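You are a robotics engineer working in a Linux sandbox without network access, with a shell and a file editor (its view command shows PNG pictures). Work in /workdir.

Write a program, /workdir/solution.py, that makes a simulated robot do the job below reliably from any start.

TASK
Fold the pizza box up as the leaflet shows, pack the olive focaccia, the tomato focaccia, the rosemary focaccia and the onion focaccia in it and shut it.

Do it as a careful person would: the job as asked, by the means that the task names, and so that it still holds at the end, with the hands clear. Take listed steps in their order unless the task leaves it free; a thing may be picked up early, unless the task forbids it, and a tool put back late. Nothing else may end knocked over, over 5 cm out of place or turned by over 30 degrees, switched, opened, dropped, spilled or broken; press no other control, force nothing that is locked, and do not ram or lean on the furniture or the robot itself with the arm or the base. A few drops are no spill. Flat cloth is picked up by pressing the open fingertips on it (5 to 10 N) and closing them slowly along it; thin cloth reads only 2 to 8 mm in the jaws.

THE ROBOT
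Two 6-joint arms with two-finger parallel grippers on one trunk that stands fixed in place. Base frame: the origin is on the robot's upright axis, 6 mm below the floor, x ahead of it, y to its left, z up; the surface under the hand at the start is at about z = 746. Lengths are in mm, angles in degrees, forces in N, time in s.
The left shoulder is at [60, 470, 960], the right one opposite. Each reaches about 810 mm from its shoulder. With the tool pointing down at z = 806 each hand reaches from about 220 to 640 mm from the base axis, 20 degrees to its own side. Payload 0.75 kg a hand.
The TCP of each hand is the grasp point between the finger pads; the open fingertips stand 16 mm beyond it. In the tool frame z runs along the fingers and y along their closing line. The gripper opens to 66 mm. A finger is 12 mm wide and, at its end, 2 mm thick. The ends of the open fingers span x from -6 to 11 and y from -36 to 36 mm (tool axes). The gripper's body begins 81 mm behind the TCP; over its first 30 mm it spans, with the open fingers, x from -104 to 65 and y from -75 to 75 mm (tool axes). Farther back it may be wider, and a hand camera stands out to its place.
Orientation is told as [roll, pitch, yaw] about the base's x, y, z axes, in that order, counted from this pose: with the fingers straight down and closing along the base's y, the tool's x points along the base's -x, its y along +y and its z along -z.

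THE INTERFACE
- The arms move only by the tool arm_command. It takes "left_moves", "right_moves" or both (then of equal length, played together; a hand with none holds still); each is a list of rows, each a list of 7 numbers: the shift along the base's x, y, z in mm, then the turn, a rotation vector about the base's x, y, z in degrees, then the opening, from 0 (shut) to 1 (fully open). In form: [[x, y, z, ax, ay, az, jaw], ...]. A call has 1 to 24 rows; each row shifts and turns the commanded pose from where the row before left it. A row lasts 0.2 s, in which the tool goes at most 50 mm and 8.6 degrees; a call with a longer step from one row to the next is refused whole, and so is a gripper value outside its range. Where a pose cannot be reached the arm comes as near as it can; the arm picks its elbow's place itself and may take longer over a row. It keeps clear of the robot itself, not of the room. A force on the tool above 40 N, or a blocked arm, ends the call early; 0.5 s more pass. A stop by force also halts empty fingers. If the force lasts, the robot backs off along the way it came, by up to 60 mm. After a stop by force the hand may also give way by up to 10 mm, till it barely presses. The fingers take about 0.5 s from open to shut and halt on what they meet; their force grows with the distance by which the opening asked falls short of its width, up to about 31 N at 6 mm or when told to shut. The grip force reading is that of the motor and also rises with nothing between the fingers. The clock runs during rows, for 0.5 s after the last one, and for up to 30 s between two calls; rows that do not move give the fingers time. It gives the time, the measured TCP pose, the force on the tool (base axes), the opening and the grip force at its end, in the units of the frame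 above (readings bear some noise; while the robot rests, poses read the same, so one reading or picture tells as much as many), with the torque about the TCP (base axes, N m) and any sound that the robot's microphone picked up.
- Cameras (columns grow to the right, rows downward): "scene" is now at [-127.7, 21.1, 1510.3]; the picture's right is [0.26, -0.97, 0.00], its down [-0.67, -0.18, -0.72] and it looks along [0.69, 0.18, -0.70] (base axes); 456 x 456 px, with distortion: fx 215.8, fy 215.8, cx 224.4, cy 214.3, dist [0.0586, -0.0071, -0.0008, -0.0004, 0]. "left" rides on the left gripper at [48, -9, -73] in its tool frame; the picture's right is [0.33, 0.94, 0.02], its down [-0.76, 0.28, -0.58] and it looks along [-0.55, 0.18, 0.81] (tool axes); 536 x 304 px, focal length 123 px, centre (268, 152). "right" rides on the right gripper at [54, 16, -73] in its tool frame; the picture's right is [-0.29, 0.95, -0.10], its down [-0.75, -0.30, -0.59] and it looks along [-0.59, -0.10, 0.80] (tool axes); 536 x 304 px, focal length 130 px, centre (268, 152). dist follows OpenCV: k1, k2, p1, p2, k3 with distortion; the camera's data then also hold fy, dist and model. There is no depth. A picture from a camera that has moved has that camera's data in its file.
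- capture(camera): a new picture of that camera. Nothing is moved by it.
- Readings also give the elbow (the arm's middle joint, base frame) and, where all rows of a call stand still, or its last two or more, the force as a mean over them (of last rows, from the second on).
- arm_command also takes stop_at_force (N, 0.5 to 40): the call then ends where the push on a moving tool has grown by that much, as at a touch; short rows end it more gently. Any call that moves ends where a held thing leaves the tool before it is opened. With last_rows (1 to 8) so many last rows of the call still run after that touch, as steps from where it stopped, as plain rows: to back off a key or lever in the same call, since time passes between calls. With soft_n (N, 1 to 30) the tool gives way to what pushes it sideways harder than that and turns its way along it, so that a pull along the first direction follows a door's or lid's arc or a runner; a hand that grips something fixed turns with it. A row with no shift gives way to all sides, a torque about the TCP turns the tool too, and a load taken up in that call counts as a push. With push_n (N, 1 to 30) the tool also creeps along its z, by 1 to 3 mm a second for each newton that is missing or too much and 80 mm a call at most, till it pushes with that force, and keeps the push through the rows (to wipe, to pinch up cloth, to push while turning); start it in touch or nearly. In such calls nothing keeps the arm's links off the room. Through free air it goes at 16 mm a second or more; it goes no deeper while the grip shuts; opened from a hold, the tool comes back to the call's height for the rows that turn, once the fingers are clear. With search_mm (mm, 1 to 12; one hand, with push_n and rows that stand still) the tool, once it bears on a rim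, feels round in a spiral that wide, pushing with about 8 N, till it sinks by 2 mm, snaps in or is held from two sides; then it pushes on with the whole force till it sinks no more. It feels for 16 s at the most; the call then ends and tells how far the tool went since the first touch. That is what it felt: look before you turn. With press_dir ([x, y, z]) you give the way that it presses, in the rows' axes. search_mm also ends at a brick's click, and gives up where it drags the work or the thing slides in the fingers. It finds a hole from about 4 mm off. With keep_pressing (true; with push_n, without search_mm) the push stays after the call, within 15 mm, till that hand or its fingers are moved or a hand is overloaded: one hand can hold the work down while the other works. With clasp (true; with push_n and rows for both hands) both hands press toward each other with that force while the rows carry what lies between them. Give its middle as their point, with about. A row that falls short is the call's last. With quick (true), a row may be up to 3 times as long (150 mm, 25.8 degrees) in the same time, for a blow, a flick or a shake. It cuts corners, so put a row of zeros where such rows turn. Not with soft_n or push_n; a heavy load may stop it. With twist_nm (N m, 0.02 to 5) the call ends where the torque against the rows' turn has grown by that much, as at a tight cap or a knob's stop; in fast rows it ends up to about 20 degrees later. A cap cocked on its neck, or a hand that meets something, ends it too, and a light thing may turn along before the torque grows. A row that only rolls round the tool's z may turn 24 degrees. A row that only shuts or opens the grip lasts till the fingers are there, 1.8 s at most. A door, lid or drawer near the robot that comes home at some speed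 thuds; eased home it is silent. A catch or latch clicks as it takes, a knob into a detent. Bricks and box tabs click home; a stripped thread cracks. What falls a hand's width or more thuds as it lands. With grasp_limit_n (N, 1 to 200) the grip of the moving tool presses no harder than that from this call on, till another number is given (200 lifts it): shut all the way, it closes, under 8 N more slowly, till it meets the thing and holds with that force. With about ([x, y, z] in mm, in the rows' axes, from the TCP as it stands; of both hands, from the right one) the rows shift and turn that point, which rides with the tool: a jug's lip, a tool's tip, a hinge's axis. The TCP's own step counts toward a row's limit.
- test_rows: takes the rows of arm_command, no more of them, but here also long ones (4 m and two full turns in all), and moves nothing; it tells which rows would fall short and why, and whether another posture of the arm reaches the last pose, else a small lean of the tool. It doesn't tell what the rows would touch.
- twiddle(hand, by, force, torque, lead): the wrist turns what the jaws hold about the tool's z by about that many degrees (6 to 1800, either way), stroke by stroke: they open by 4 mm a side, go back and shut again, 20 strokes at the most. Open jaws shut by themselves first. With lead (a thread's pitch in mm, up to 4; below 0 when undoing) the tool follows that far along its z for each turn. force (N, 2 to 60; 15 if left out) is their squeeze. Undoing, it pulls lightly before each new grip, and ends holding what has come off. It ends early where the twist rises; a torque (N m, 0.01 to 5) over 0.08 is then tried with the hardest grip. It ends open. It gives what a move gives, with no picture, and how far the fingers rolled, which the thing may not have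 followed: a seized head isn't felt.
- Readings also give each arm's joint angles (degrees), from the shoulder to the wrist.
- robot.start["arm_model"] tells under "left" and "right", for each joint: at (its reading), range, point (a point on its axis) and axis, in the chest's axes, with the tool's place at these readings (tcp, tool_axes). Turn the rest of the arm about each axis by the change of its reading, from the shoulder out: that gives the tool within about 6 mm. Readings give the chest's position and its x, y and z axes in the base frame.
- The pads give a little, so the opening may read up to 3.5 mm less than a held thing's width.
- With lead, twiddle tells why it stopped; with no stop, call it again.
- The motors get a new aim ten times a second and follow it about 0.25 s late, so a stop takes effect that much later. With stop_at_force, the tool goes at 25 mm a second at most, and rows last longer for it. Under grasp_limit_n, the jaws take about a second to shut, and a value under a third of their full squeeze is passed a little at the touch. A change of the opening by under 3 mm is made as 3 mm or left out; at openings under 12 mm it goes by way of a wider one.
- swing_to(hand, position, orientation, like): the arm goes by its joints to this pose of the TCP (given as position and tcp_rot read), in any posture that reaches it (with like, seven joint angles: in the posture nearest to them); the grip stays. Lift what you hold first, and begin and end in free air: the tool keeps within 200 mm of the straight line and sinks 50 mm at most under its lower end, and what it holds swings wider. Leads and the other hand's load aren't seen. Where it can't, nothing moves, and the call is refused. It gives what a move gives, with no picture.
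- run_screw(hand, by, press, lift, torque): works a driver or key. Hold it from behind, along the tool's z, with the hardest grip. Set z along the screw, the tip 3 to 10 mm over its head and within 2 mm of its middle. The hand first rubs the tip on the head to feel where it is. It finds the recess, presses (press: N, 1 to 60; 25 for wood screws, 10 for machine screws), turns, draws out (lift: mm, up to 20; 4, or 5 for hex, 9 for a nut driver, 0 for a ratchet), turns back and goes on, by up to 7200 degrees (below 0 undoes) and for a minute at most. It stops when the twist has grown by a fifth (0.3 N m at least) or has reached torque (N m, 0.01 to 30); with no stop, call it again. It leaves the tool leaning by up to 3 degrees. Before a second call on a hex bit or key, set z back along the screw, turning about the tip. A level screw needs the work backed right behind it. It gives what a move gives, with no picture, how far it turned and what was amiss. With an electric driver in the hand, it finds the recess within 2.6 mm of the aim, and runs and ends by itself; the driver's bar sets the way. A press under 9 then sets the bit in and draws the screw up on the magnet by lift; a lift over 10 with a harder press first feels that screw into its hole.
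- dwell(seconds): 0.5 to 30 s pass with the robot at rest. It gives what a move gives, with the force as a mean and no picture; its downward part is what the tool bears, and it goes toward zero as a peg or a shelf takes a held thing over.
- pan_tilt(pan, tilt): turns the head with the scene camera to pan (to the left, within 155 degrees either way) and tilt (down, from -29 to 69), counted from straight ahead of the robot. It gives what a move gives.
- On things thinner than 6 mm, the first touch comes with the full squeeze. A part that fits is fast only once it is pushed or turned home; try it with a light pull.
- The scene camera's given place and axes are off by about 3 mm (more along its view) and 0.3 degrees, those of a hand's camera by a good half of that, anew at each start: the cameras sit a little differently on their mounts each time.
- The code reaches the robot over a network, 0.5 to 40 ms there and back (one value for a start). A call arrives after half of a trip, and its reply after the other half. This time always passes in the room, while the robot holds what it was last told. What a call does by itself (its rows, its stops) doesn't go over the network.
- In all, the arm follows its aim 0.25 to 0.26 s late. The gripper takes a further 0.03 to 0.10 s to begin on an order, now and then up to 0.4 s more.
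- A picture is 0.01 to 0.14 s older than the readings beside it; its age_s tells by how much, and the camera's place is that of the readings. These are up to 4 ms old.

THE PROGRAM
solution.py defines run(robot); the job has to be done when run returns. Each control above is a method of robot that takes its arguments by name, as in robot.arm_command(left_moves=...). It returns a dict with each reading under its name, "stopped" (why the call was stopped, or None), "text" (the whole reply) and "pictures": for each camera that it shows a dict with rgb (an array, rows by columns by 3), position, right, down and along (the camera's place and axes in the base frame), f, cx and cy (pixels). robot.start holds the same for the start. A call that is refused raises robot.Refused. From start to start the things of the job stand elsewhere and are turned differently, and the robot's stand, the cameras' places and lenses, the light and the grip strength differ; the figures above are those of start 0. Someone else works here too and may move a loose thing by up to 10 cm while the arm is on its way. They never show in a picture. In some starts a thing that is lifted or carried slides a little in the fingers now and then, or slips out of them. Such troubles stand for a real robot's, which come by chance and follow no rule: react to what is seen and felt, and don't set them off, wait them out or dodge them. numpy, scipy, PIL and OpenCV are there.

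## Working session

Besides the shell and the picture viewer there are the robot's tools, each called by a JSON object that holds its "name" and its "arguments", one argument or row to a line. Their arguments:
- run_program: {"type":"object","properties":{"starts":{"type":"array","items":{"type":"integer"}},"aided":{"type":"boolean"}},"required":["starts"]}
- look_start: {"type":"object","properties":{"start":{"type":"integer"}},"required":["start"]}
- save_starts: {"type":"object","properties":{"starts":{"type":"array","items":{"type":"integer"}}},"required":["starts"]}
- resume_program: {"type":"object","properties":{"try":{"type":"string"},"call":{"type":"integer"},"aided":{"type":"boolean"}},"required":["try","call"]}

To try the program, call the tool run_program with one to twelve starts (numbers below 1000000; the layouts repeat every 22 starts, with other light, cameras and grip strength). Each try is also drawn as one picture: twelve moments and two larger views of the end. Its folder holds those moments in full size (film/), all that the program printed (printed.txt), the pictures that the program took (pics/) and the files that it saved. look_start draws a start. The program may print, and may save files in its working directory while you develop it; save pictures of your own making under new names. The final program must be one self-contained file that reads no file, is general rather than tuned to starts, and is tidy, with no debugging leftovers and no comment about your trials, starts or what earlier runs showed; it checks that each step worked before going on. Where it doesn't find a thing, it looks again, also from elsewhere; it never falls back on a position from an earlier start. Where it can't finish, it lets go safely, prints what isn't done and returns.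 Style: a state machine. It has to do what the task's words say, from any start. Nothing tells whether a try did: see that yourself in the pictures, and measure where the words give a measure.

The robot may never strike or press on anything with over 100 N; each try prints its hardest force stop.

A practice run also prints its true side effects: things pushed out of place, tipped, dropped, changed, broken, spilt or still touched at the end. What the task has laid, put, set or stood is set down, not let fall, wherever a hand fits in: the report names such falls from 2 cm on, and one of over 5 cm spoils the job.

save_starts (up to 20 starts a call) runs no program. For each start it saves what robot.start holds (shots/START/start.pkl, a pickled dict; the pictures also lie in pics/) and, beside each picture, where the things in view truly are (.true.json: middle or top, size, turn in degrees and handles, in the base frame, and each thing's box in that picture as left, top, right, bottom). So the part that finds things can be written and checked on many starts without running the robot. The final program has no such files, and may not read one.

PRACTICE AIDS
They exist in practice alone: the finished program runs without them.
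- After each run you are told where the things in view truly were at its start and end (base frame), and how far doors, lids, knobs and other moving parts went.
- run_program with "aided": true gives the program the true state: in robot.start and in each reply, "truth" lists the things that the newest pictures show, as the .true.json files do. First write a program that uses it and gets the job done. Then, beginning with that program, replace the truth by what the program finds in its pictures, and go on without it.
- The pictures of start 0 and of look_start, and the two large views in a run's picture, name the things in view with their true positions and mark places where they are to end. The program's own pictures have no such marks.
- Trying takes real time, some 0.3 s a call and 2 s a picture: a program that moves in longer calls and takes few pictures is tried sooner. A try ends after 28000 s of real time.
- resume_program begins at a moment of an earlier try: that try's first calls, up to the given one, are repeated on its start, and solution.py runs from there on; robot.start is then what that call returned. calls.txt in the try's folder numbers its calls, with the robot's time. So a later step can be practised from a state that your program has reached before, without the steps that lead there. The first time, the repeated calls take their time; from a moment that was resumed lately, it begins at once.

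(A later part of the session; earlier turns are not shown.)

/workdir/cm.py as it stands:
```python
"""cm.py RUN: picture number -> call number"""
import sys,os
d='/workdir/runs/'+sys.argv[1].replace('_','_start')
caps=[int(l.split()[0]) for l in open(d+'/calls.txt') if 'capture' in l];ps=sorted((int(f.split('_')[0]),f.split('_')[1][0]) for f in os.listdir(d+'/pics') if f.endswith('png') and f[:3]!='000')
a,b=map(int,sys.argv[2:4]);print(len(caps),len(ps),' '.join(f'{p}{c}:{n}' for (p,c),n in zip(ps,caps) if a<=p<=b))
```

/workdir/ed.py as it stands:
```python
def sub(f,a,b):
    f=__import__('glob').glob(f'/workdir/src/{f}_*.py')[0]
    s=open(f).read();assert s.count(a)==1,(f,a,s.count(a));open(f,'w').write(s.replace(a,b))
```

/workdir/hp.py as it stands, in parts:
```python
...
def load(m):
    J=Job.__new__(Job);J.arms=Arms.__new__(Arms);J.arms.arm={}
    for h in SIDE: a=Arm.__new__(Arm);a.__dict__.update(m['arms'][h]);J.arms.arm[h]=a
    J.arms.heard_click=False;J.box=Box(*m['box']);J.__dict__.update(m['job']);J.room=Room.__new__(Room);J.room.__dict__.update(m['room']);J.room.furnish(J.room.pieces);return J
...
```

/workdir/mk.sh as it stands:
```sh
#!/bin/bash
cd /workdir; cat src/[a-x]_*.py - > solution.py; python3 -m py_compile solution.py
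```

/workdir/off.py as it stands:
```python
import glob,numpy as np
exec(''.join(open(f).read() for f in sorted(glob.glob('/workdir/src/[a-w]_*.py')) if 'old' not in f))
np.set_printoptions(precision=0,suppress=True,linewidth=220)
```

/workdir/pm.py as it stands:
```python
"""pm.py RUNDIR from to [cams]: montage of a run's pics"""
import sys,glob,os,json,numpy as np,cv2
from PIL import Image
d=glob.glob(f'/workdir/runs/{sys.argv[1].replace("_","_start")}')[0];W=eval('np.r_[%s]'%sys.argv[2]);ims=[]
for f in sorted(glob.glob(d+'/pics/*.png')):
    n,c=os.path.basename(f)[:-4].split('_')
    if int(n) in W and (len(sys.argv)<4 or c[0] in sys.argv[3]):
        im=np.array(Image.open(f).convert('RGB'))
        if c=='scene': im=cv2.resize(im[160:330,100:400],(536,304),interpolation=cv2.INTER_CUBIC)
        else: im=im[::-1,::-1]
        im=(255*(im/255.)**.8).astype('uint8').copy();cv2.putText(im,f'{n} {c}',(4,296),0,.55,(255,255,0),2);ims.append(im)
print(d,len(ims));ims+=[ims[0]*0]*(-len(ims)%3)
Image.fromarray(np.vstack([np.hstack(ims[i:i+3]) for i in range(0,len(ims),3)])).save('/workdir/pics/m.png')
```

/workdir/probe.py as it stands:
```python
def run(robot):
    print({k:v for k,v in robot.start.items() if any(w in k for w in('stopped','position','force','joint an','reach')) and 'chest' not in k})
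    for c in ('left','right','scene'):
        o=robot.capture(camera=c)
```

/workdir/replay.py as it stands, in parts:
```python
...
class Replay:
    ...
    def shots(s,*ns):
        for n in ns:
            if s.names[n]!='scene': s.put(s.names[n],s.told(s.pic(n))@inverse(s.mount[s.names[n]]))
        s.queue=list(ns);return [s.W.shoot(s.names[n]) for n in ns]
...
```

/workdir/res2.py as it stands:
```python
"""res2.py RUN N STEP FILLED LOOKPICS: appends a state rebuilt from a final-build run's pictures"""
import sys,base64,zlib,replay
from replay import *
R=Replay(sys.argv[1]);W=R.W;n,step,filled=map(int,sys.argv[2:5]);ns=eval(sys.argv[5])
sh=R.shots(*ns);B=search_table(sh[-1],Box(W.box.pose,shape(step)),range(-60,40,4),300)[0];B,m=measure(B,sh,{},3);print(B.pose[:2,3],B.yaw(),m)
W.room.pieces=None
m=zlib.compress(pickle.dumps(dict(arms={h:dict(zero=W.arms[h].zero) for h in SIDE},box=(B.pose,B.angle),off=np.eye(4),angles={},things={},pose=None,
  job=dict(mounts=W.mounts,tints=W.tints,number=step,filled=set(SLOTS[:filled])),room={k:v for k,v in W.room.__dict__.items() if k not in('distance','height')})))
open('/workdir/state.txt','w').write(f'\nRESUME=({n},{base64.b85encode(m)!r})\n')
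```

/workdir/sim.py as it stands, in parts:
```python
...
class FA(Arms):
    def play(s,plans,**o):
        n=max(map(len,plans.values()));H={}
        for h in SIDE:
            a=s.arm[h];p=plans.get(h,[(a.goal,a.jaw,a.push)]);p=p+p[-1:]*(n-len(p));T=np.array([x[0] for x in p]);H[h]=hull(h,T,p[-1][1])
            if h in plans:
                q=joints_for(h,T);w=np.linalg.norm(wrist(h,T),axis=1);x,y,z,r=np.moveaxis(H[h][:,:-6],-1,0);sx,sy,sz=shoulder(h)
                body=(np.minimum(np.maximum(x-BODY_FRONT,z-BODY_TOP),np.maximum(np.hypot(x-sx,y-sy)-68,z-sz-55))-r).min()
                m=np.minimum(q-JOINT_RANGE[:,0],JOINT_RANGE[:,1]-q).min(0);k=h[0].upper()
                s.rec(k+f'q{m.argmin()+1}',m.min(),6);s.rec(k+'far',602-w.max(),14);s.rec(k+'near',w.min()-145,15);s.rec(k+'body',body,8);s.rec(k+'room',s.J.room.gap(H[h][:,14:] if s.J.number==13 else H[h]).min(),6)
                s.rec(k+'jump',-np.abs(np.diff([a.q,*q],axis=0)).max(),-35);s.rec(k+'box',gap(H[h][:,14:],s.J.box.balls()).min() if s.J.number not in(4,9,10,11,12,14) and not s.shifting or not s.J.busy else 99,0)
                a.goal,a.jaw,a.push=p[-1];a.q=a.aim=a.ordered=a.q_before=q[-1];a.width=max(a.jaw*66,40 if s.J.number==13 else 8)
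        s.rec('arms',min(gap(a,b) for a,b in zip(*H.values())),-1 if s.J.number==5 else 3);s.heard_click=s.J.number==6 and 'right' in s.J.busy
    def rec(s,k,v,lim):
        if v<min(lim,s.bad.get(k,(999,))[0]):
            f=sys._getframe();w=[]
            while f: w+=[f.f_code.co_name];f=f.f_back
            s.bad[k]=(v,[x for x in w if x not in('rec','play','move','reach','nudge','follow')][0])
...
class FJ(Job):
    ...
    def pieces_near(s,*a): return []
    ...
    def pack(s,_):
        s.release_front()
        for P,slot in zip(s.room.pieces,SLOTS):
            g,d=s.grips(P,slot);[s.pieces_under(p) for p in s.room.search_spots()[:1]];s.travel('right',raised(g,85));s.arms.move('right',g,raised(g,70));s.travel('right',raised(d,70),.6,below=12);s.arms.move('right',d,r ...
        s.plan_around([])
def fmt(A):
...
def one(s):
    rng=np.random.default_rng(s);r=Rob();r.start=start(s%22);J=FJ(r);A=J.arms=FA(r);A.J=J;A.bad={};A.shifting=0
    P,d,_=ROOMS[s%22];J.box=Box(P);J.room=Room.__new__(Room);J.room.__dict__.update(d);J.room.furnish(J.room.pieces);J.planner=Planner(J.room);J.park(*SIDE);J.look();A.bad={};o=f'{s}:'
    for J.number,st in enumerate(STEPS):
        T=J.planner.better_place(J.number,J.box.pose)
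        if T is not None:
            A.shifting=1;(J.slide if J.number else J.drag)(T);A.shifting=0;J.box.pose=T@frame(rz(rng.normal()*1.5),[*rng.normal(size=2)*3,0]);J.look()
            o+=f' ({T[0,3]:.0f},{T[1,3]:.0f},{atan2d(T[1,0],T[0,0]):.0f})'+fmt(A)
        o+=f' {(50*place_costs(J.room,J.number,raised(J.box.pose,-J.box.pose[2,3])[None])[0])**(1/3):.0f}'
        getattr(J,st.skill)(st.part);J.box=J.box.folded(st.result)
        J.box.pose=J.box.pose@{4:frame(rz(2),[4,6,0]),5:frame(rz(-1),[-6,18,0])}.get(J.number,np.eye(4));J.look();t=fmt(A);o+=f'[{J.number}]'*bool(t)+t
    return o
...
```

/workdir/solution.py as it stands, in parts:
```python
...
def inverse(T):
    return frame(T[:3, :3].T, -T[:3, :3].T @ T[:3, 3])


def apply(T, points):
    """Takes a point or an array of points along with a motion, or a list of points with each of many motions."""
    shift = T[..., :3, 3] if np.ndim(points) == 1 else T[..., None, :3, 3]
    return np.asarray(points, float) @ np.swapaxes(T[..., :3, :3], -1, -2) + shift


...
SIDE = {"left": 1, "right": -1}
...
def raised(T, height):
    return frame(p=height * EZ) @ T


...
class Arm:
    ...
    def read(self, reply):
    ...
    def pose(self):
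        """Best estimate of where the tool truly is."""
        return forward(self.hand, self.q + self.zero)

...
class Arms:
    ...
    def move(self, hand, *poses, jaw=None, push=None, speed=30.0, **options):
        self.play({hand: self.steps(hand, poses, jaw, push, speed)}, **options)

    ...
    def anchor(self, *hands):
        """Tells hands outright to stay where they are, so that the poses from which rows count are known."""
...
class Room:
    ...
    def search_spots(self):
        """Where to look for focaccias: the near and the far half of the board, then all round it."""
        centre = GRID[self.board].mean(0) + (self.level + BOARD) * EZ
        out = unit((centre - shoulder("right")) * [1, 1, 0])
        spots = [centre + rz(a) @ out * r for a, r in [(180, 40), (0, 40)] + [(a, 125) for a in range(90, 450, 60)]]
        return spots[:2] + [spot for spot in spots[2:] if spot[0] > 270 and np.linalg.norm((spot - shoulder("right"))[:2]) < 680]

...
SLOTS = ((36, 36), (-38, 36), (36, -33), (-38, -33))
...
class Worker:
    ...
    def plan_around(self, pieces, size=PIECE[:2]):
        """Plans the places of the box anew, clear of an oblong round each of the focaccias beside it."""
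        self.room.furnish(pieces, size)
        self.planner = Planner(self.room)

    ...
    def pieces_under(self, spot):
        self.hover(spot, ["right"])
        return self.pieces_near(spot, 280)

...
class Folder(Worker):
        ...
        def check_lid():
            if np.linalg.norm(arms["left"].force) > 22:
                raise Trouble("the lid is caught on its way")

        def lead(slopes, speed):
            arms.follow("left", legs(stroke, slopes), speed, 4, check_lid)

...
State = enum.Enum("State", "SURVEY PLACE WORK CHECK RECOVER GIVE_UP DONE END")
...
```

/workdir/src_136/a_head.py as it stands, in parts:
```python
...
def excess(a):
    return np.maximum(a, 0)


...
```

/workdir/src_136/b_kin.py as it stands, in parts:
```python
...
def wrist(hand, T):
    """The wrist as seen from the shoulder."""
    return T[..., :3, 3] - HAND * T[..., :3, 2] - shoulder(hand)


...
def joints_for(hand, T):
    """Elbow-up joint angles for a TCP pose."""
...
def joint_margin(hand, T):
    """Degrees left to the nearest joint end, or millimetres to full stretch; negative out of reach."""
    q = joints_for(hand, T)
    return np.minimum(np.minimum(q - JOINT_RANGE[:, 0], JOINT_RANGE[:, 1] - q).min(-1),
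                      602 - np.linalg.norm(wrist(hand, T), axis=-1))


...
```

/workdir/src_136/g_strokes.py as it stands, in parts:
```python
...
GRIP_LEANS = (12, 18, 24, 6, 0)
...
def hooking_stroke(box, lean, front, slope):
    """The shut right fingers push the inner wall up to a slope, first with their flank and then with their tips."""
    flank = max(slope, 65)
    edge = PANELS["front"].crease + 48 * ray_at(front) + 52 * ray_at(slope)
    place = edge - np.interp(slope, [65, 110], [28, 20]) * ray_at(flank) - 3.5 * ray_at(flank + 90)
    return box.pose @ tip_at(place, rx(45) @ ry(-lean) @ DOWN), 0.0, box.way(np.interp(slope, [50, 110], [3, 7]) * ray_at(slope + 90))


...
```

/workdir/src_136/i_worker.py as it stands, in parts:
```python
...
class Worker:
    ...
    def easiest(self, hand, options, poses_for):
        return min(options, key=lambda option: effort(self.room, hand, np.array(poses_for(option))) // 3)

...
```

```bash
cd /workdir; cmp solution.py final_136.py && echo same; diff -r src src_136 | head -40; python3 - <<'E'
s=open('sim.py').read()
s=s.replace("s.sounds=['click']","s.heard_click=s.J.number==6 and 'right' in s.J.busy")
s=s.replace("s.rec(k+f'q{m.argmin()+1}',m.min(),5)","s.rec(k+f'q{m.argmin()+1}',m.min(),6)")
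s=s.replace("for p in s.room.search_spots()[:2+6*(slot==SLOTS[0])]","for p in s.room.search_spots()[:1]")
s=s.replace("s.arms.move('right',d,raised(d,70));s.pieces_under(s.box.pose[:3,3])","s.arms.move('right',d,raised(d,70));s.pieces_under(s.box.pose[:3,3])\n        s.plan_around([])")
open('sim.py','w').write(s)
E
time timeout 560 python3 sim.py > /tmp/sim0.txt 2>&1; cat /tmp/sim0.txt | cut -c1-420
```

```text
same
diff -r src/c_arms.py src_136/c_arms.py
5d4
< MOST_LAG = 5.0
81c80
<         """In free air, splits each joint's lag behind its command into friction and sag, unless it is too large for either."""
---
>         """In free air, splits each joint's lag behind its command into friction and sag."""
83,84d81
<         if np.abs(lag).max() > MOST_LAG:
<             return
diff -r src/e_sight.py src_136/e_sight.py
233,235d232
<         for name in doubtful:
<             if "front ear" in name:
<                 box = likeliest(box, shots, [{name: a} for a in range(0, 115, 3)], expected, trust)
0: 12 (420,224,-12) 9 (380,238,24) 6[2]<Rq5-0:fold_ear> (340,196,-36) 11[3]<Rroom5:fold_ear> (400,224,-6) 6 2 (310,154,6) 42[6]<Rq5-1:roll_inner Rjump-104:roll_inner> 8[7]<Rbody3:hold_front> (370,126,-6) 10 10 11 10 10 (310,112,0) 40[13]<Rq2-2:pack Rfar-3:travel> (380,140,0) 2
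1: 4 (420,168,6) 5 4[2]<Rq56:fold_ear> (320,126,0) 1 (390,154,0) 1 1[5]<Rq54:hook_inner Rbox-2:hook_inner> (370,98,-6) 5[6]<Rjump-35:roll_inner> 3 3 (330,42,-6) 2 8[10]<Lroom4:flatten_wing> 4 2 3 (380,56,0) 1
2: (300,168,0) 0 (420,84,-6) 5 5 5 5 (390,0,0) 0 1 1 1 5 2 1 1 12 1
3: (300,168,0) 5 (420,196,6) 6 7 (330,28,-30) 14 (390,196,0) 12 2 (350,98,-12) 5[6]<Rjump-35:roll_inner> 4 4 (330,42,-6) 2 2 5 2 3 (380,98,0) 1
4: (350,252,0) 1 (420,84,0) 2 1 2 12 1 9 7 7 7 7 (410,14,-18) 5 6 6 9[14]<Rroom6:shut_lid Rbody8:shut_lid>
5: (300,168,0)<Rq24:drag Rq52:shove Rbody7:shove> 8 (420,168,0) 2 2 (360,168,-18) 5 5 (370,112,-6) 2 (370,112,-6) 8[6]<Rq55:roll_inner Rjump-43:roll_inner> 7 7 (320,70,-12) 6 9 6 6 7 (380,70,0) 1
6: (300,168,0) 2 (420,154,0) 0 0 (360,70,-18) 13[3]<Rroom5:fold_ear> 12 4 7[6]<Rq55:roll_inner Rjump-40:roll_inner> 6 6 (340,14,-6) 2 2 3 2 2 (380,56,0) 1
7: 2 (410,196,6) 8 6 (340,182,-24) 6 6 (310,140,0) 4 (310,140,0) 11[6]<Rq56:roll_inner Rjump-41:roll_inner> (390,98,0) 3 6 3 3 3 (310,84,0) 1 19 (380,168,0) 11
8: (300,168,0) 3 (420,84,0) 8 0 5 10 1 10 7 7 7 (380,0,0) 14[10]<Lroom4:twist_rim> 1 1 5 1
9: 6 (420,126,0) 2 2 (380,84,-6) 5 6 1 7 5 5 5 (380,0,0) 1 2 1 4[13]<Rfar14:travel> 1
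10: (300,168,0) 1 (420,84,-6) 2 2 4 7 (390,0,0) 1 0 0 9 5 0 0 0 11 0
11: (300,168,0) 0 (420,84,-6) 3 2 3 7 8[5]<Rroom5:hook_inner> (390,84,0) 2 1 5 1 (380,0,0) 5 1 1 4 1
12: (310,238,0) 0 (420,84,-6) 2 2 4 10 6 (390,84,0) 1 1 1 1 (380,0,0) 1 3 1 5 1
13: (300,168,0) 12 (430,140,6) 2 2 (350,84,-18) 11 (350,84,-18) 13 4 9[6]<Rq54:roll_inner Rjump-51:roll_inner> 8 8 (370,28,0) 2 11 3 0 10 8
14: (300,168,0) 1 (420,84,-6) 44 (390,98,0) 0 5 6 1 (390,14,0) 1 1 1 (380,14,0) 8 0 0 0 8 0
15: (300,168,0) 1 (410,238,-6) 23[1]<Lbody8:fold_side> (390,98,0) 12 (390,98,0) 13 (390,98,0) 8 (370,84,-6) 2 6 4 10 (340,70,0) 1 3 (340,0,-6) 3 3 3 (380,98,0) 2
16: (310,182,0) 1 (420,112,0) 1 (390,98,0) 1 3 8 1 (390,84,0) 1 1 1 1 (330,0,-6) 2 2 2 2 (380,98,0) 1
17: (300,168,0) 1 (420,84,-6) 13[1]<Lbody8:go> 3 3 5 2 (390,0,0) 1 1 1 9 2 1 1 5 1
18: (300,168,0) 1 (420,126,-6) 3 3 10[3]<Rq54:fold_ear> 3 (320,98,-6) 2[5]<Rq55:look Rjump-42:look> 8 (370,28,-6) 1 (370,28,-6) 3 2 5 2 2 7 (380,98,0) 1
19: 6 (420,154,6) 4 (400,98,6) 2 3 12 8[5]<Rroom4:hook_inner> 8 7 8 7 7 (380,0,0) 1 1 4 1
20: (310,182,0) 0 (420,84,-6) 2 2 4 8 2 (390,56,0) 1 1 1 1 2 1 1 (390,0,-6) 5 2
21: (300,168,0) 1 (420,84,-6) 2 2 4 10 1 (390,14,0) 1 1 1 8 2 1 1 7 1
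real	4m52.944s
user	8m29.141s
sys	0m59.340s
```

```bash
cd /workdir; sed -n 95,158p src/f_room.py; cat > /tmp/a.py <<'E'
import sys; sys.path.insert(0,'/workdir')
from replay import *
RO=pickle.load(open('rooms.pkl','rb'))
for run in ('136_176','123_154'):
    R=Replay(run);W=R.W;n=[n for n in R.ns if R.names[n]=='right'][9]
    sh=R.shots(n);W.shoot=lambda c:sh[0];P=[p.pose for p in W.pieces_near(W.room.search_spots()[0],280)];print([p[:2,3].round() for p in P],W.room.level,RO[0][1]['level'])
    W.room.pieces=P;RO[int(run[4:])]=(W.box.pose,{k:v for k,v in W.room.__dict__.items() if k!='distance'},None)
print([p[:2,3].round() for p in RO[0][1]['pieces']])
pickle.dump(RO,open('rooms.pkl','wb'))
E
python3 /tmp/a.py; sed -i 's/P,d,_=ROOMS\[s%22\]/P,d,_=ROOMS[s if s in ROOMS else s%22]/' sim.py; python3 sim.py 176 154
```

```text
    """How much more red than green the toppings of a focaccia take from its dough, how much blue, and how dark they are."""
    channels, hues = cv2.split(np.log(shot.rgb + 15)), []
    for topping in TOPPINGS:
        uv = shot.project(apply(pose, 0.8 * topping + patch((16, 16), GRAIN) + PIECE[2] / 2 * EZ))
        colours = [cv2.GaussianBlur(shot.sample(channel, uv), (0, 0), 2).ravel() for channel in channels]
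        red, green, blue = np.cov(colours) @ [1, 1, 0]
        hues.append([*np.array([red - green, blue / 4]) / (red + green + 1e-9), 2 * colours[1].std()])
    return np.median(hues, 0)


def blobs(mask, least):
    """The convex hulls of the connected parts of a mask over GRID that cover at least so many square centimetres."""
    _, labels, stats, _ = cv2.connectedComponentsWithStats(cv2.morphologyEx(np.uint8(mask), cv2.MORPH_OPEN, np.ones((3, 3))))
    areas = stats[:, cv2.CC_STAT_AREA] * CELL ** 2 / 100
    return [convex(labels == n) for n in np.argsort(-areas) if n and areas[n] >= least]


def convex(mask):
    return cv2.fillConvexPoly(np.uint8(mask), cv2.convexHull(cv2.findNonZero(np.uint8(mask))), 1) > 0


class Room:
    """The table, the board and the leaflet, as the scene camera shows them beside the box."""

    def __init__(self, shot, box):
        self.level = box.pose[2, 3] - CARD / 2
        card, hidden, warmth, pale, lit, green = (shot.from_above(image, self.level) for image in (
            shot.cover(box), shot.hidden, shot.warmth, shot.pale, shot.lit, shot.rgb[..., 1]))
        open_view = (hidden < 0.5) & (cv2.dilate(card, np.ones((5, 5))) < 0.5) & shot.inside(shot.project(GRID + self.level * EZ))
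        cloth = np.uint8(open_view & (warmth < 0.5) & (pale < 0.5) & (lit > 0.5))
        self.table = blobs(cv2.morphologyEx(cloth, cv2.MORPH_OPEN, np.ones((7, 7))) + cv2.dilate(card, np.ones((9, 9))) > 0.5, 0)[0]
        self.inland = CELL * (distance_transform_edt(self.table) - distance_transform_edt(~self.table))
        bright = green * cv2.GaussianBlur(1.0 * cloth, (0, 0), 22) > 1.2 * cv2.GaussianBlur(green * cloth, (0, 0), 22)
        tall = blobs(open_view & bright & (GRID[..., 0] > box.pose[0, 3] + 60), 60)
        self.leaflet = np.any([0 * bright] + [blob for blob in tall if blob[-10:].any() and self.inland[blob].max() > 25], 0)
        boards = blobs(open_view & (warmth > 0.7) & ~self.leaflet & (self.inland > 8), 150)
        if not boards:
            raise Trouble("the serving board was not found")
        self.board = boards[0]
        self.ramp = np.zeros(bright.shape)
        inward = unit((shot.pose[:3, 3] - GRID) * [1, 1, 0])
        for depth in np.arange(0, 170, CELL):
            self.ramp[self.leaflet[cell_of(GRID + depth * inward)]] = 12 + 1.55 * depth
        self.furnish(None)

    def search_spots(self):
        """Where to look for focaccias: the near and the far half of the board, then all round it."""
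        centre = GRID[self.board].mean(0) + (self.level + BOARD) * EZ
        out = unit((centre - shoulder("right")) * [1, 1, 0])
        spots = [centre + rz(a) @ out * r for a, r in [(180, 40), (0, 40)] + [(a, 125) for a in range(90, 450, 60)]]
        return spots[:2] + [spot for spot in spots[2:] if spot[0] > 270 and np.linalg.norm((spot - shoulder("right"))[:2]) < 680]

    def furnish(self, pieces, size=PIECE[:2]):
        """Works out the distance to all things, with the focaccias at these poses or else anywhere on the board."""
        height = np.maximum(self.ramp, self.board * (BOARD + (PIECE[2] if pieces is None else 0)))
        for pose in pieces or ():
            height[cell_of(apply(pose, patch(size, 2)))] = BOARD + PIECE[2]
        coarse = cv2.dilate(height, np.ones((2, 2)))[::2, ::2]
        self.distance = distance_transform_edt(coarse[..., None] <= np.arange(-4, 360, 2 * CELL).clip(0) - 1e-3 * (coarse[..., None] > 0), 2 * CELL)

    def gap(self, balls):
        """Least distance from a set of balls, or from each of many sets, to the things on the table."""
        index = (balls[..., :3] - GRID[0, 0] - self.level * EZ) / (2 * CELL)
        return (map_coordinates(self.distance, np.moveaxis(index, -1, 0), order=1, mode="nearest") - balls[..., 3]).min(-1)
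[array([ 406., -184.]), array([398., -69.]), array([ 346., -118.]), array([467., -90.])] 747.371702542645 746.4829485282946
[array([ 407., -183.]), array([ 347., -116.]), array([399., -68.]), array([470., -89.])] 747.5734990126224 746.4829485282946
[array([ 342., -114.]), array([394., -64.]), array([465., -84.]), array([ 404., -181.])]
176: 14 (420,224,-6) 7 (380,238,24) 10 (340,196,-30) 7[3]<Rroom5:fold_ear> (380,238,-6) 4 2[5]<Rq5-3:hook_inner Rjump-350:travel> (320,154,6) 16[6]<Rq55:roll_inner Rjump-41:roll_inner> 7 (370,126,-6) 21 8 8 8 8 (320,98,-48) 50[13]<Rq25:pack> (380,140,0) 2
154: 13 (420,224,-6) 13 (380,238,24) 8[2]<Rq5-0:fold_ear> (340,210,-24) 11 6 (320,154,6) 8[5]<Rroom4:hook_inner> (320,154,6) 18[6]<Rq53:roll_inner Rjump-58:roll_inner> 9 (370,126,-6) 14 (370,126,0) 7 7 13 7 (310,112,0) 37[13]<Rq21:pack Rfar3:travel> (380,140,0) 6
```

```bash
cd /workdir; python3 - <<'E'
from ed import sub
sub('b','''    stretch = np.linalg.norm(wrist(hand, T), axis=-1)
    return excess(stretch - 530) / 4 + excess(195 - stretch) / 2 + 1.5 * excess(12 - joint_margin(hand, T)) + 2 * excess(18 - body)''',
'''    stretch, bend = np.linalg.norm(wrist(hand, T), axis=-1), joints_for(hand, T)[..., 4]
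    joints = 1.5 * excess(12 - joint_margin(hand, T)) + 6 * excess(8 - bend)
    return excess(stretch - 530) / 4 + excess(195 - stretch) / 2 + joints + 2 * excess(18 - body)''')
sub('b','''0 when it is comfortable and clear of the robot's body."""''','''0 when it is comfortable, bends the wrist and is clear of the robot's body."""''')
sub('j','''        lean = self.easiest("right", GRIP_LEANS, lambda lean: [hooking_stroke(box, lean, low, slope)[0] for slope in (start, top)])
        stroke, behind = functools.partial(hooking_stroke, box, lean, low), hooking_stroke(box, lean, front, start - 3)[0]
''','''        stops = (front, start - 3), (low, start + 18), (low, top)
        lean = self.easiest("right", GRIP_LEANS, lambda lean: [hooking_stroke(box, lean, *stop)[0] for stop in stops])
        stroke, behind = functools.partial(hooking_stroke, box, lean, low), hooking_stroke(box, lean, *stops[0])[0]
''')
E
timeout 570 python3 sim.py 176 154 0 1 3 5 6 7 11 13 18 19 > /tmp/sim1.txt 2>&1; cat /tmp/sim1.txt | cut -c1-420
```

```text
176: 14 (420,224,-6) 7 (380,238,24) 10 (340,196,-30) 7[3]<Rroom5:fold_ear> (380,238,-6) 4 2 (320,154,6) 16[6]<Rq55:roll_inner Rjump-41:roll_inner> 7 (370,126,-6) 21 8 8 8 8 (320,98,-48) 50[13]<Rq25:pack> (380,140,0) 2
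154: 13 (420,224,-6) 13 (380,238,24) 8 (340,210,-24) 11 6 (320,154,6) 8[5]<Rroom-0:hook_inner Rbox-2:hook_inner> (320,154,6) 18[6]<Rq53:roll_inner Rjump-58:roll_inner> 9 (370,126,-6) 14 (370,126,0) 7 7 13 7 (310,112,0) 37[13]<Rq21:pack Rfar3:travel> (380,140,0) 6
0: 12 (420,224,-12) 9 (380,238,24) 6[2]<Rq25:fold_ear> (340,196,-36) 11[3]<Rroom5:fold_ear> (400,224,-6) 6 2[5]<Rq55:hook_inner> (310,154,6) 42[6]<Rq5-1:roll_inner Rjump-104:roll_inner> 8[7]<Rbody3:hold_front> (370,126,-6) 10 10 11 10 10 (310,112,0) 40[13]<Rq2-2:pack Rfar-3:travel> (380,140,0) 2
1: 4 (420,168,6) 5 4[2]<Rq56:fold_ear> (320,126,0) 1 (390,154,0) 1 1 (370,98,-6) 5[6]<Rjump-35:roll_inner> 3 3 (330,42,-6) 2 8[10]<Lroom4:flatten_wing> 4 2 3 (380,56,0) 1
3: (300,168,0) 5 (420,196,6) 6 7 (330,28,-30) 14 (390,196,0) 12 2 (350,98,-12) 5[6]<Rjump-35:roll_inner> 4 4 (330,42,-6) 2 2 5 2 3 (380,98,0) 1
5: (300,168,0)<Rq24:drag Rq52:shove Rbody7:shove> 8 (420,168,0) 2 2 (360,168,-18) 5 5 (370,112,-6) 2 (370,112,-6) 8[6]<Rq55:roll_inner Rjump-43:roll_inner> 7 7 (320,70,-12) 6 9 6 6 7 (380,70,0) 1
6: (300,168,0) 2 (420,154,0) 0 0 (360,70,-18) 13[3]<Rroom5:fold_ear> 12 4 7[6]<Rq55:roll_inner Rjump-40:roll_inner> 6 6 (340,14,-6) 2 2 3 2 2 (380,56,0) 1
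7: 2 (410,196,6) 8 6 (340,182,-24) 6 6 (310,140,0) 4 (310,140,0) 11[6]<Rq56:roll_inner Rjump-41:roll_inner> (390,98,0) 3 6 3 3 3 (310,84,0) 1 19 (380,168,0) 11
11: (300,168,0) 0 (420,84,-6) 3 2 3 7 8[5]<Rroom4:hook_inner> (390,84,0) 2 1 5 1 (380,0,0) 5 1 1 4 1
13: (300,168,0) 12 (430,140,6) 2 2 (350,84,-18) 11 (350,84,-18) 13 4 9[6]<Rq54:roll_inner Rjump-51:roll_inner> 8 8 (370,28,0) 2 11 3 0 10 8
18: (300,168,0) 1 (420,126,-6) 3 3 10[3]<Rq54:fold_ear> 3 (320,98,-6) 2[5]<Rq55:look Rjump-42:look> 8 (370,28,-6) 1 (370,28,-6) 3 2 5 2 2 7 (380,98,0) 1
19: 6 (420,154,6) 4 (400,98,6) 2 3 12 8[5]<Rroom4:hook_inner> 8 7 8 7 7 (380,0,0) 1 1 4 1
```

```bash
cd /workdir; cat runs/136_start163/printed.txt; python3 cm.py 136_163 0 2000 | tr ' ' '\n' | tail -48 | tr '\n' ' '; tail -1 runs/136_start163/calls.txt
```

```text
Starting over with shutting the lid because the lid is folded by only 11 degrees.
Starting over with shutting the lid because the lid is caught on its way.
The box is folded, holds the four focaccias and is shut.
566r:524 572r:530 574r:532 585r:543 587r:545 589r:547 591r:549 596r:553 603r:560 605r:562 617r:574 619r:576 621r:578 623r:580 628r:585 630r:587 640r:596 643l:599 644r:600 645s:601 648r:604 649s:605 681l:637 685l:640 686r:641 687s:642 689l:644 690r:645 691s:646 693l:648 696l:651 697r:652 698s:653 701r:656 702s:657 733l:688 734r:689 735s:690 737l:692 740l:695 741r:696 742s:697 745r:700 746s:701 776l:731 779l:734 780r:735 781s:736 736 1433.6 s capture
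```

```bash
cd /workdir; python3 pm.py 136_163 "643:646,681:688,696:699,733:736,740:743,779:782" | tail -1; sed -n '602,637p' runs/136_start163/calls.txt | awk '{printf "%s:%s%s ",$1,$2,substr($4,1,1)}'
```

```text
/workdir/runs/136_start163 19
602:1180.8a 603:1181.5a 604:1181.5c 605:1181.6c 606:1183.7a 607:1184.4a 608:1185.2a 609:1186.3a 610:1187.7a 611:1193.2a 612:1195.1a 613:1197.5a 614:1199.8a 615:1201.2a 616:1202.2a 617:1203.1a 618:1204.5a 619:1207.4a 620:1208.6a 621:1209.9a 622:1212.7a 623:1213.4a 624:1214.9a 625:1216.7a 626:1217.4a 627:1218.4a 628:1220.5a 629:1221.6a 630:1222.7a 631:1223.9a 632:1229.4d 633:1233.0a 634:1233.8a 635:1235.7a 636:1239.1a 637:1239.2c 
```

View /workdir/pics/m.png

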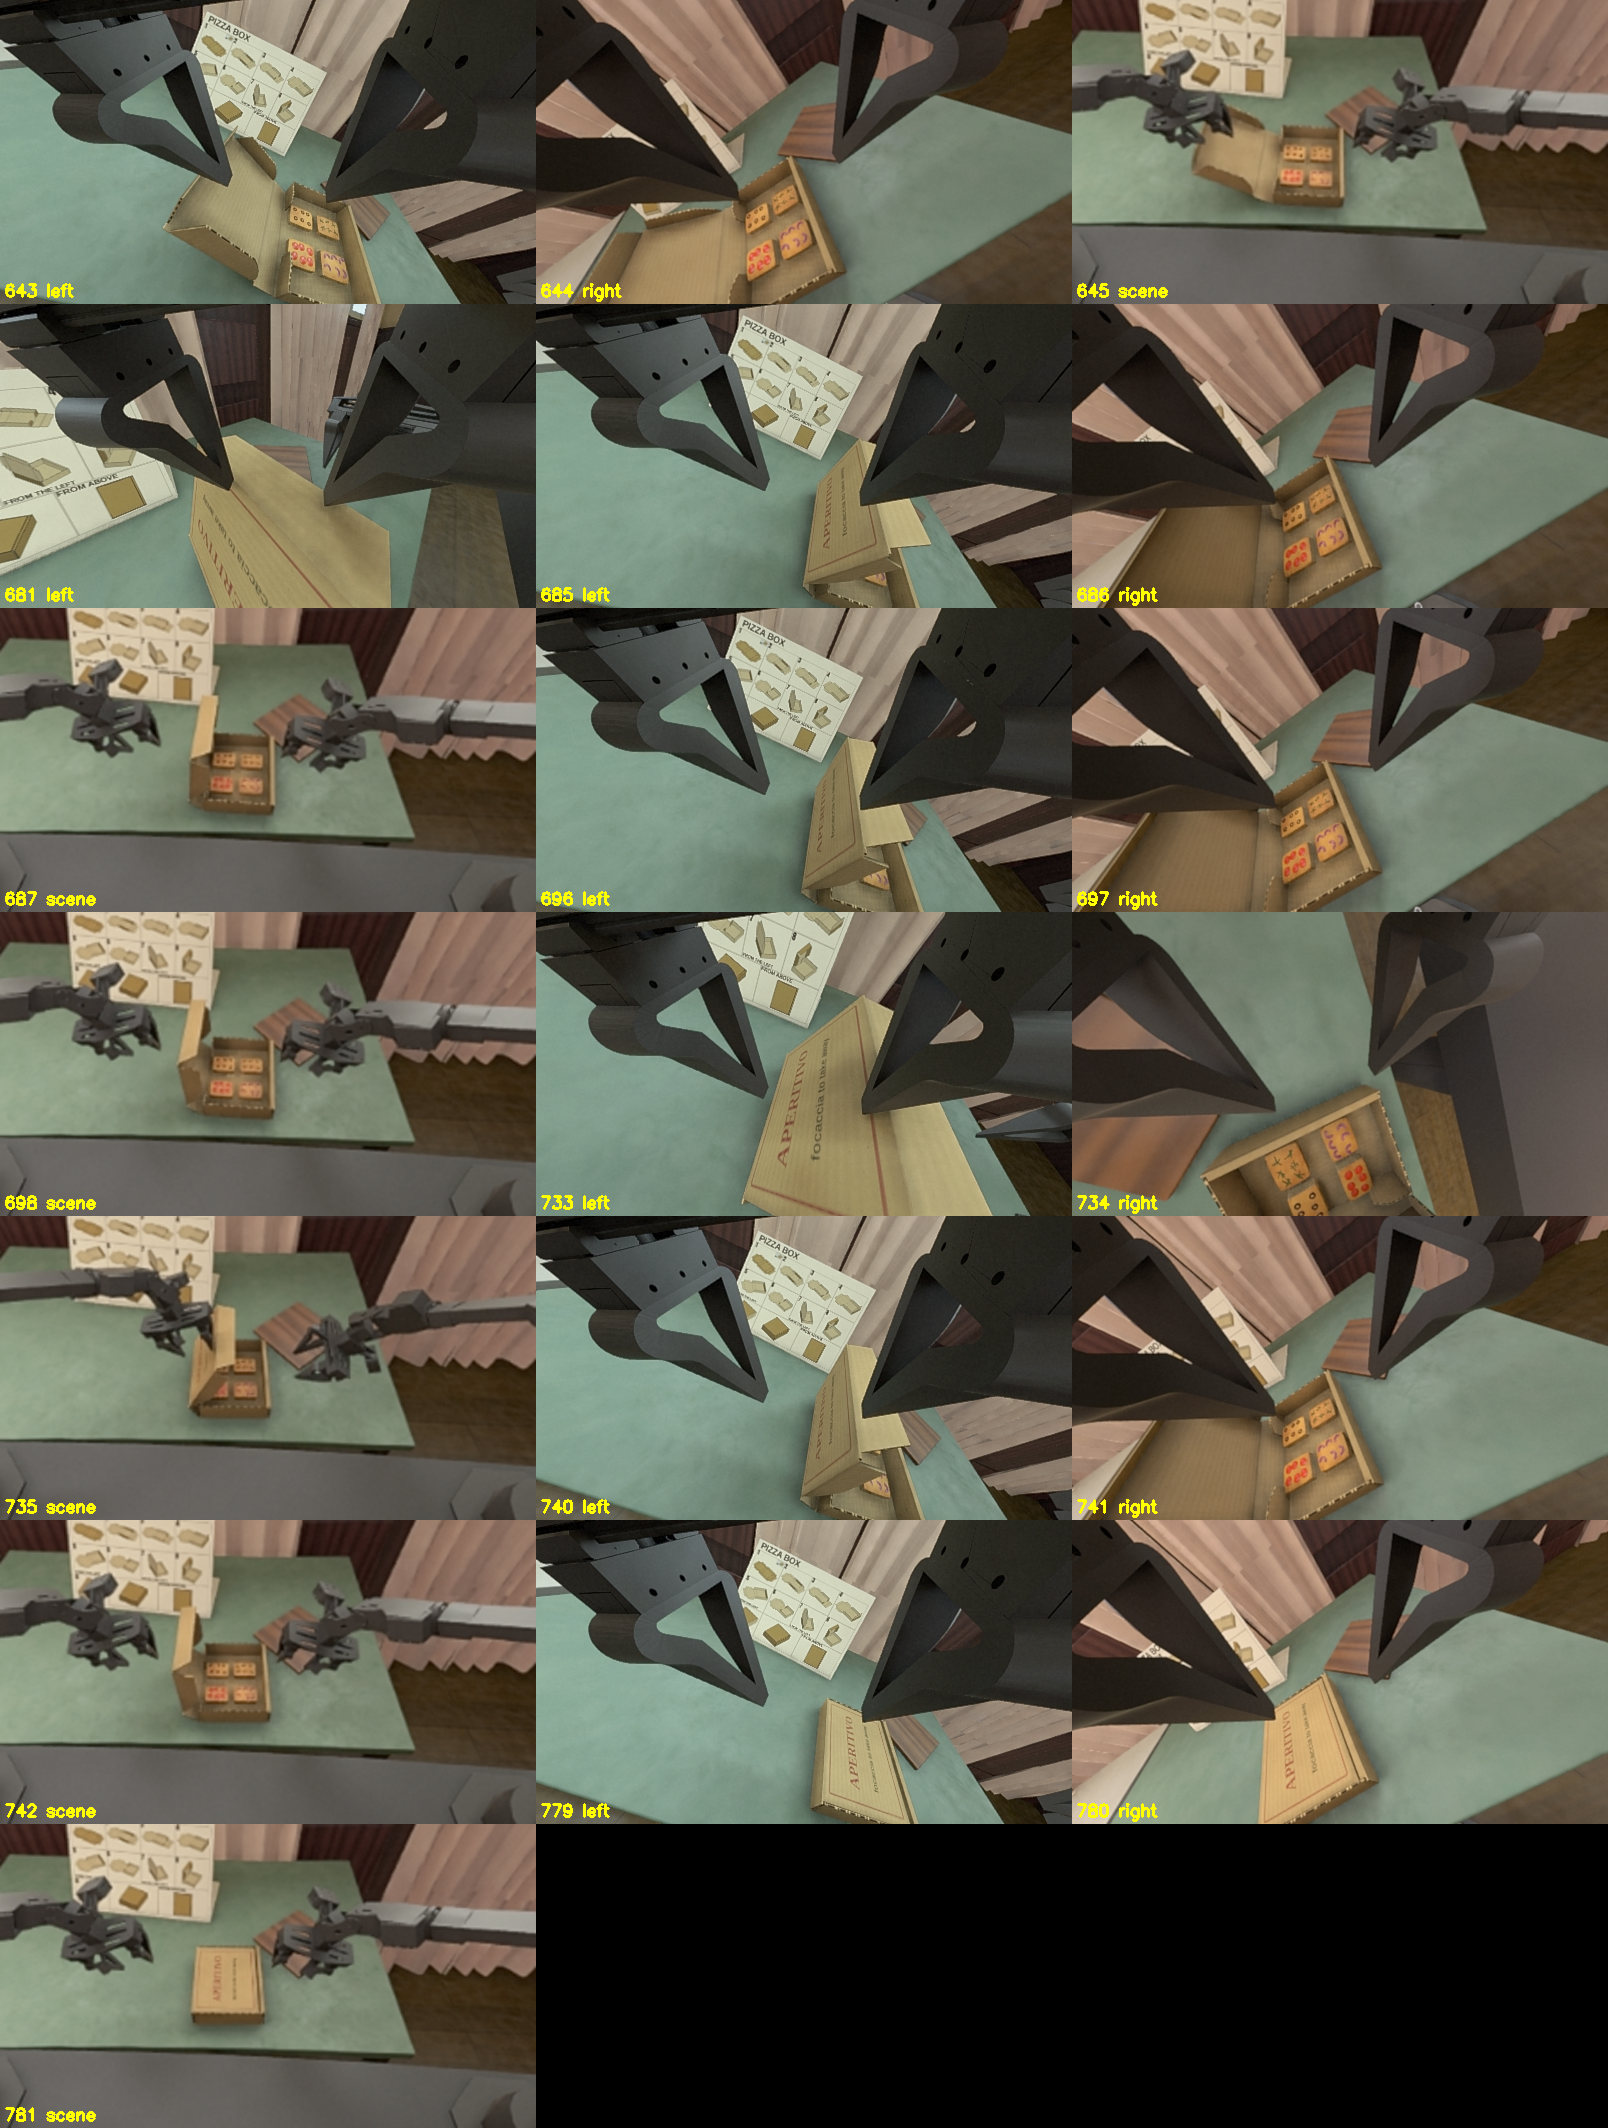

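```bash
cd /workdir; cp probe.py solution.py
```

```text
(no output)
```

{"name": "resume_program", "arguments": {
  "try": "136_start163",
  "call": 626
}}

```text
start 163: the program ran to its end; ended at 1218 s after 3 calls; force stops 0; side effects: focaccia box lid is still touched; focaccia box flap is still touched; picture: runs/141_start163/film.png
truly, at the start (base frame, mm): pizza box middle [368.0, 198.0, 735.0], turned 10.0 degrees; olive focaccia middle [498.0, -159.0, 755.0], turned -115.0 degrees; pizza box inside top [368.0, 200.0, 736.0], turned 10.0 degrees; tomato focaccia middle [626.0, -181.0, 755.0], turned -114.0 degrees; rosemary focaccia middle [579.0, -102.0, 755.0], turned -40.0 degrees; onion focaccia middle [555.0, -225.0, 755.0], turned 64.0 degrees; pizza box front wall middle [387.0, 94.0, 735.0], turned to -0.0 degrees (shut 90.0, open 0.0); pizza box back wall middle [350.0, 302.0, 735.0], turned to -0.0 degrees (shut 90.0, open 0.0); pizza box wall top middle [392.0, 67.0, 735.0], turned to -0.0 degrees (shut 90.0, open 0.0); pizza box right side middle [492.0, 220.0, 735.0], turned to 0.0 degrees (shut 90.0, open 0.0); pizza box left side middle [245.0, 176.0, 735.0], turned to 0.0 degrees (shut 90.0, open 0.0); pizza box inner wall middle [397.0, 41.0, 735.0], turned to -0.0 degrees (shut 90.0, open 0.0); pizza box right front ear middle [511.0, 115.0, 735.0], turned to -0.0 degrees (shut 90.0, open 0.0); pizza box left front ear middle [264.0, 70.0, 735.0], turned to -0.0 degrees (shut 90.0, open 0.0); serving board middle [568.0, -170.0, 740.0], turned 42.0 degrees; pizza box right back ear middle [473.0, 324.0, 735.0], turned to 0.0 degrees (shut 90.0, open 0.0)
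truly, at the end (base frame, mm): pizza box middle [388.0, -4.0, 735.0], turned -2.0 degrees; rosemary focaccia middle [426.0, -33.0, 746.0], turned 88.0 degrees; onion focaccia middle [351.0, -32.0, 746.0], turned 88.0 degrees; pizza box lid flap middle [386.0, -64.0, 827.0], turned to 111.0 degrees (shut 90.0, open 0.0); pizza box wall top middle [386.0, -83.0, 783.0], turned to 90.1 degrees (shut 90.0, open 0.0); pizza box inner wall middle [386.0, -79.0, 759.0], turned to 89.1 degrees (shut 90.0, open 0.0); pizza box front wall middle [385.0, -86.0, 759.0], turned to 89.4 degrees (shut 90.0, open 0.0); pizza box back wall middle [390.0, 77.0, 759.0], turned to 90.7 degrees (shut 90.0, open 0.0); pizza box lid middle [388.0, 7.0, 815.0], turned to 64.7 degrees (shut 90.0, open 0.0); pizza box left lid wing middle [294.0, -1.0, 800.0], turned to 101.0 degrees (shut 90.0, open 0.0); pizza box left side middle [287.0, -2.0, 759.0], turned to 91.5 degrees (shut 90.0, open 0.0); pizza box right side middle [489.0, -7.0, 759.0], turned to 89.2 degrees (shut 90.0, open 0.0); serving board middle [568.0, -170.0, 740.0], turned 42.0 degrees; leaflet middle [752.0, 290.0, 866.0], turned -95.0 degrees
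truly, parts that move: pizza box front wall turns from 90 (shut) to 0 (open) degrees: -0 at the start, -0 to 90.5 on the way, 89.4 at the end; pizza box back wall turns from 90 (shut) to 0 (open) degrees: -0 at the start, -1.5 to 90.7 on the way, 90.7 at the end; pizza box wall top turns from 90 (shut) to 0 (open) degrees: -0 at the start, -0 to 116.1 on the way, 90.1 at the end; pizza box right side turns from 90 (shut) to 0 (open) degrees: 0 at the start, 0 to 140.2 on the way, 89.2 at the end; pizza box left side turns from 90 (shut) to 0 (open) degrees: 0 at the start, 0 to 148.8 on the way, 91.5 at the end; pizza box inner wall turns from 90 (shut) to 0 (open) degrees: -0 at the start, -0 to 108.4 on the way, 89.1 at the end; pizza box right front ear turns from 90 (shut) to 0 (open) degrees: -0 at the start, -8.6 to 149.2 on the way, 89.6 at the end; pizza box left front ear turns from 90 (shut) to 0 (open) degrees: -0 at the start, -29.1 to 151.2 on the way, 89.6 at the end
{'stopped': None, 'left_position': [356.4, 59.4, 802.8], 'left_force': [-4.1, 5.1, 9.1], 'left_grip_force': 0.7, 'left_joint angles': [47.4, 32.6, 0.0, 98.8, 33.5, 32.8, 13.5], 'right_position': [364.7, -81.8, 810.9], 'right_force': [-0.8, -4.9, -1.9], 'right_grip_force': 0.1, 'right_joint angles': [40.5, 29.9, 0.0, 110.2, 74.7, 30.5, 69.4]}
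```

```bash
cd /workdir; cp final_136.py solution.py; python3 pm.py 141_163 "1:9999" | tail -1; cat > /tmp/a.py <<'E'
import sys; sys.path.insert(0,'/workdir')
from lv import *
# lid slope & forces over the last calls of dev runs
for f in sorted(glob.glob('runs/10[146]*/log.pkl')+glob.glob('runs/117*/log.pkl')+glob.glob('runs/1[23]*/log.pkl')):
    L=[l for l in pickle.load(open(f,'rb'))['log'] if l]
    i=[k for k,l in enumerate(L) if l[0]=='dwell' and l[1]['seconds']==5]
    if not i: continue
    i=i[0];P=L[i][4]
    if P is None: continue
    o=[]
    for l in L[i-9:i+1]:
        if l[0]=='arm_command' and 'left_moves' in l[1]: o.append(f"{l[2]['left_position'][2]-P[2,3]:.0f}/{np.linalg.norm(l[2]['left_force']):.0f}")
        elif l[0]=='arm_command': o.append('R'+','.join(f'{v:.0f}' for v in apply(inverse(P),l[2]['right_position'])[1:]))
    print(f[5:-8],' '.join(o),L[-1][5].get('lid'))
E
python3 /tmp/a.py
```

```text
/workdir/runs/141_start163 3
101_start111 R-111,87 R-95,84 R-82,77 R-82,76 67/10 R-106,50 61/5 57/4 54/8 93.7
101_start114 R-105,85 R-92,81 R-76,72 R-76,72 66/11 R-98,48 59/3 56/5 54/15 92.0
101_start118 R-116,94 R-99,90 R-86,83 R-85,83 68/11 R-110,57 61/4 57/4 54/12 92.5
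101_start227 R-108,87 R-96,80 R-81,75 R-80,75 61/13 R-102,50 55/4 51/4 48/8 92.8
104_start110 R-111,90 R-98,84 R-80,79 R-80,80 66/9 R-107,52 60/4 56/4 52/4 93.7
104_start113 R-109,93 R-92,92 R-79,83 R-79,83 66/10 R-101,58 60/4 57/3 53/9 92.5
104_start121 R-107,87 R-89,86 R-77,77 R-77,77 68/10 R-100,51 63/5 60/4 55/8 93.5
104_start122 R-112,84 R-95,79 R-80,76 R-80,75 63/12 R-105,48 57/5 54/5 50/10 93.8
104_start123 R-109,79 R-92,76 R-78,70 R-77,69 66/10 R-103,43 62/5 55/5 53/7 93.4
104_start124 R-112,87 R-96,83 R-81,78 R-81,78 64/11 R-106,51 58/4 55/5 52/11 92.4
104_start125 R-115,84 R-100,80 R-84,74 R-84,74 63/9 R-108,48 58/4 55/4 52/11 94.4
104_start126 R-107,84 R-90,81 R-77,74 R-77,74 63/8 R-101,46 58/6 54/6 51/11 92.7
134_start157 R-109,96 R-94,91 R-79,86 R-78,86 67/11 R-101,60 62/4 57/5 54/10 93.0
135_start157 R-109,95 R-92,91 R-81,85 R-80,84 65/10 R-102,60 60/4 57/5 54/11 93.6
```

View /workdir/pics/m.png

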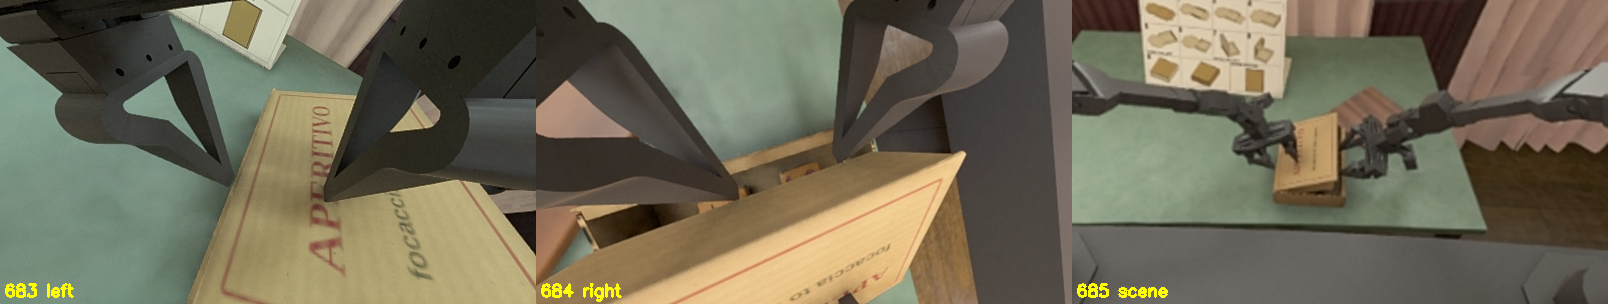

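```bash
cd /workdir; python3 - <<'E'
from ed import sub
sub('j','''        lead([162, 170], 4)
''','''        lead([162, 168, 174], 4)
''')
sub('j','''        lead([170, 176, 181], 4)
''','''        lead([174, 178, 181], 4)
''')
sub('j','''        def check_lid():
''','''        def check_lid():
            note('lid', 'left')
''')
E
python3 res2.py 136_163 601 14 4 "(643,644,645)"; cat > tr_lid.txt <<'E'

_note=note
def note(tag,h=None,peek=0,**k):
    if isinstance(tag,str) and tag=='lid' and S.angles.get('lid',0)>40: print(f"lid {S.angles['lid']:.0f} flap {S.angles.get('flap',0):.0f} F{np.linalg.norm(A['left'].force):.0f} R{np.linalg.norm(A['right'].force):.0f}",end='; ')
    _note(tag,h,peek,**k)
def trial():
    global TRIES
    TRIES=3;PEEK[0]=2
    A.anchor(*SIDE)
    J.plan_around([])
    J.run(State.WORK)
E
./mk.sh < tr_lid.txt; cat state.txt >> solution.py
```

```text
[386.7  -1. ] -1.1959653500987508 0.632149733878948
```

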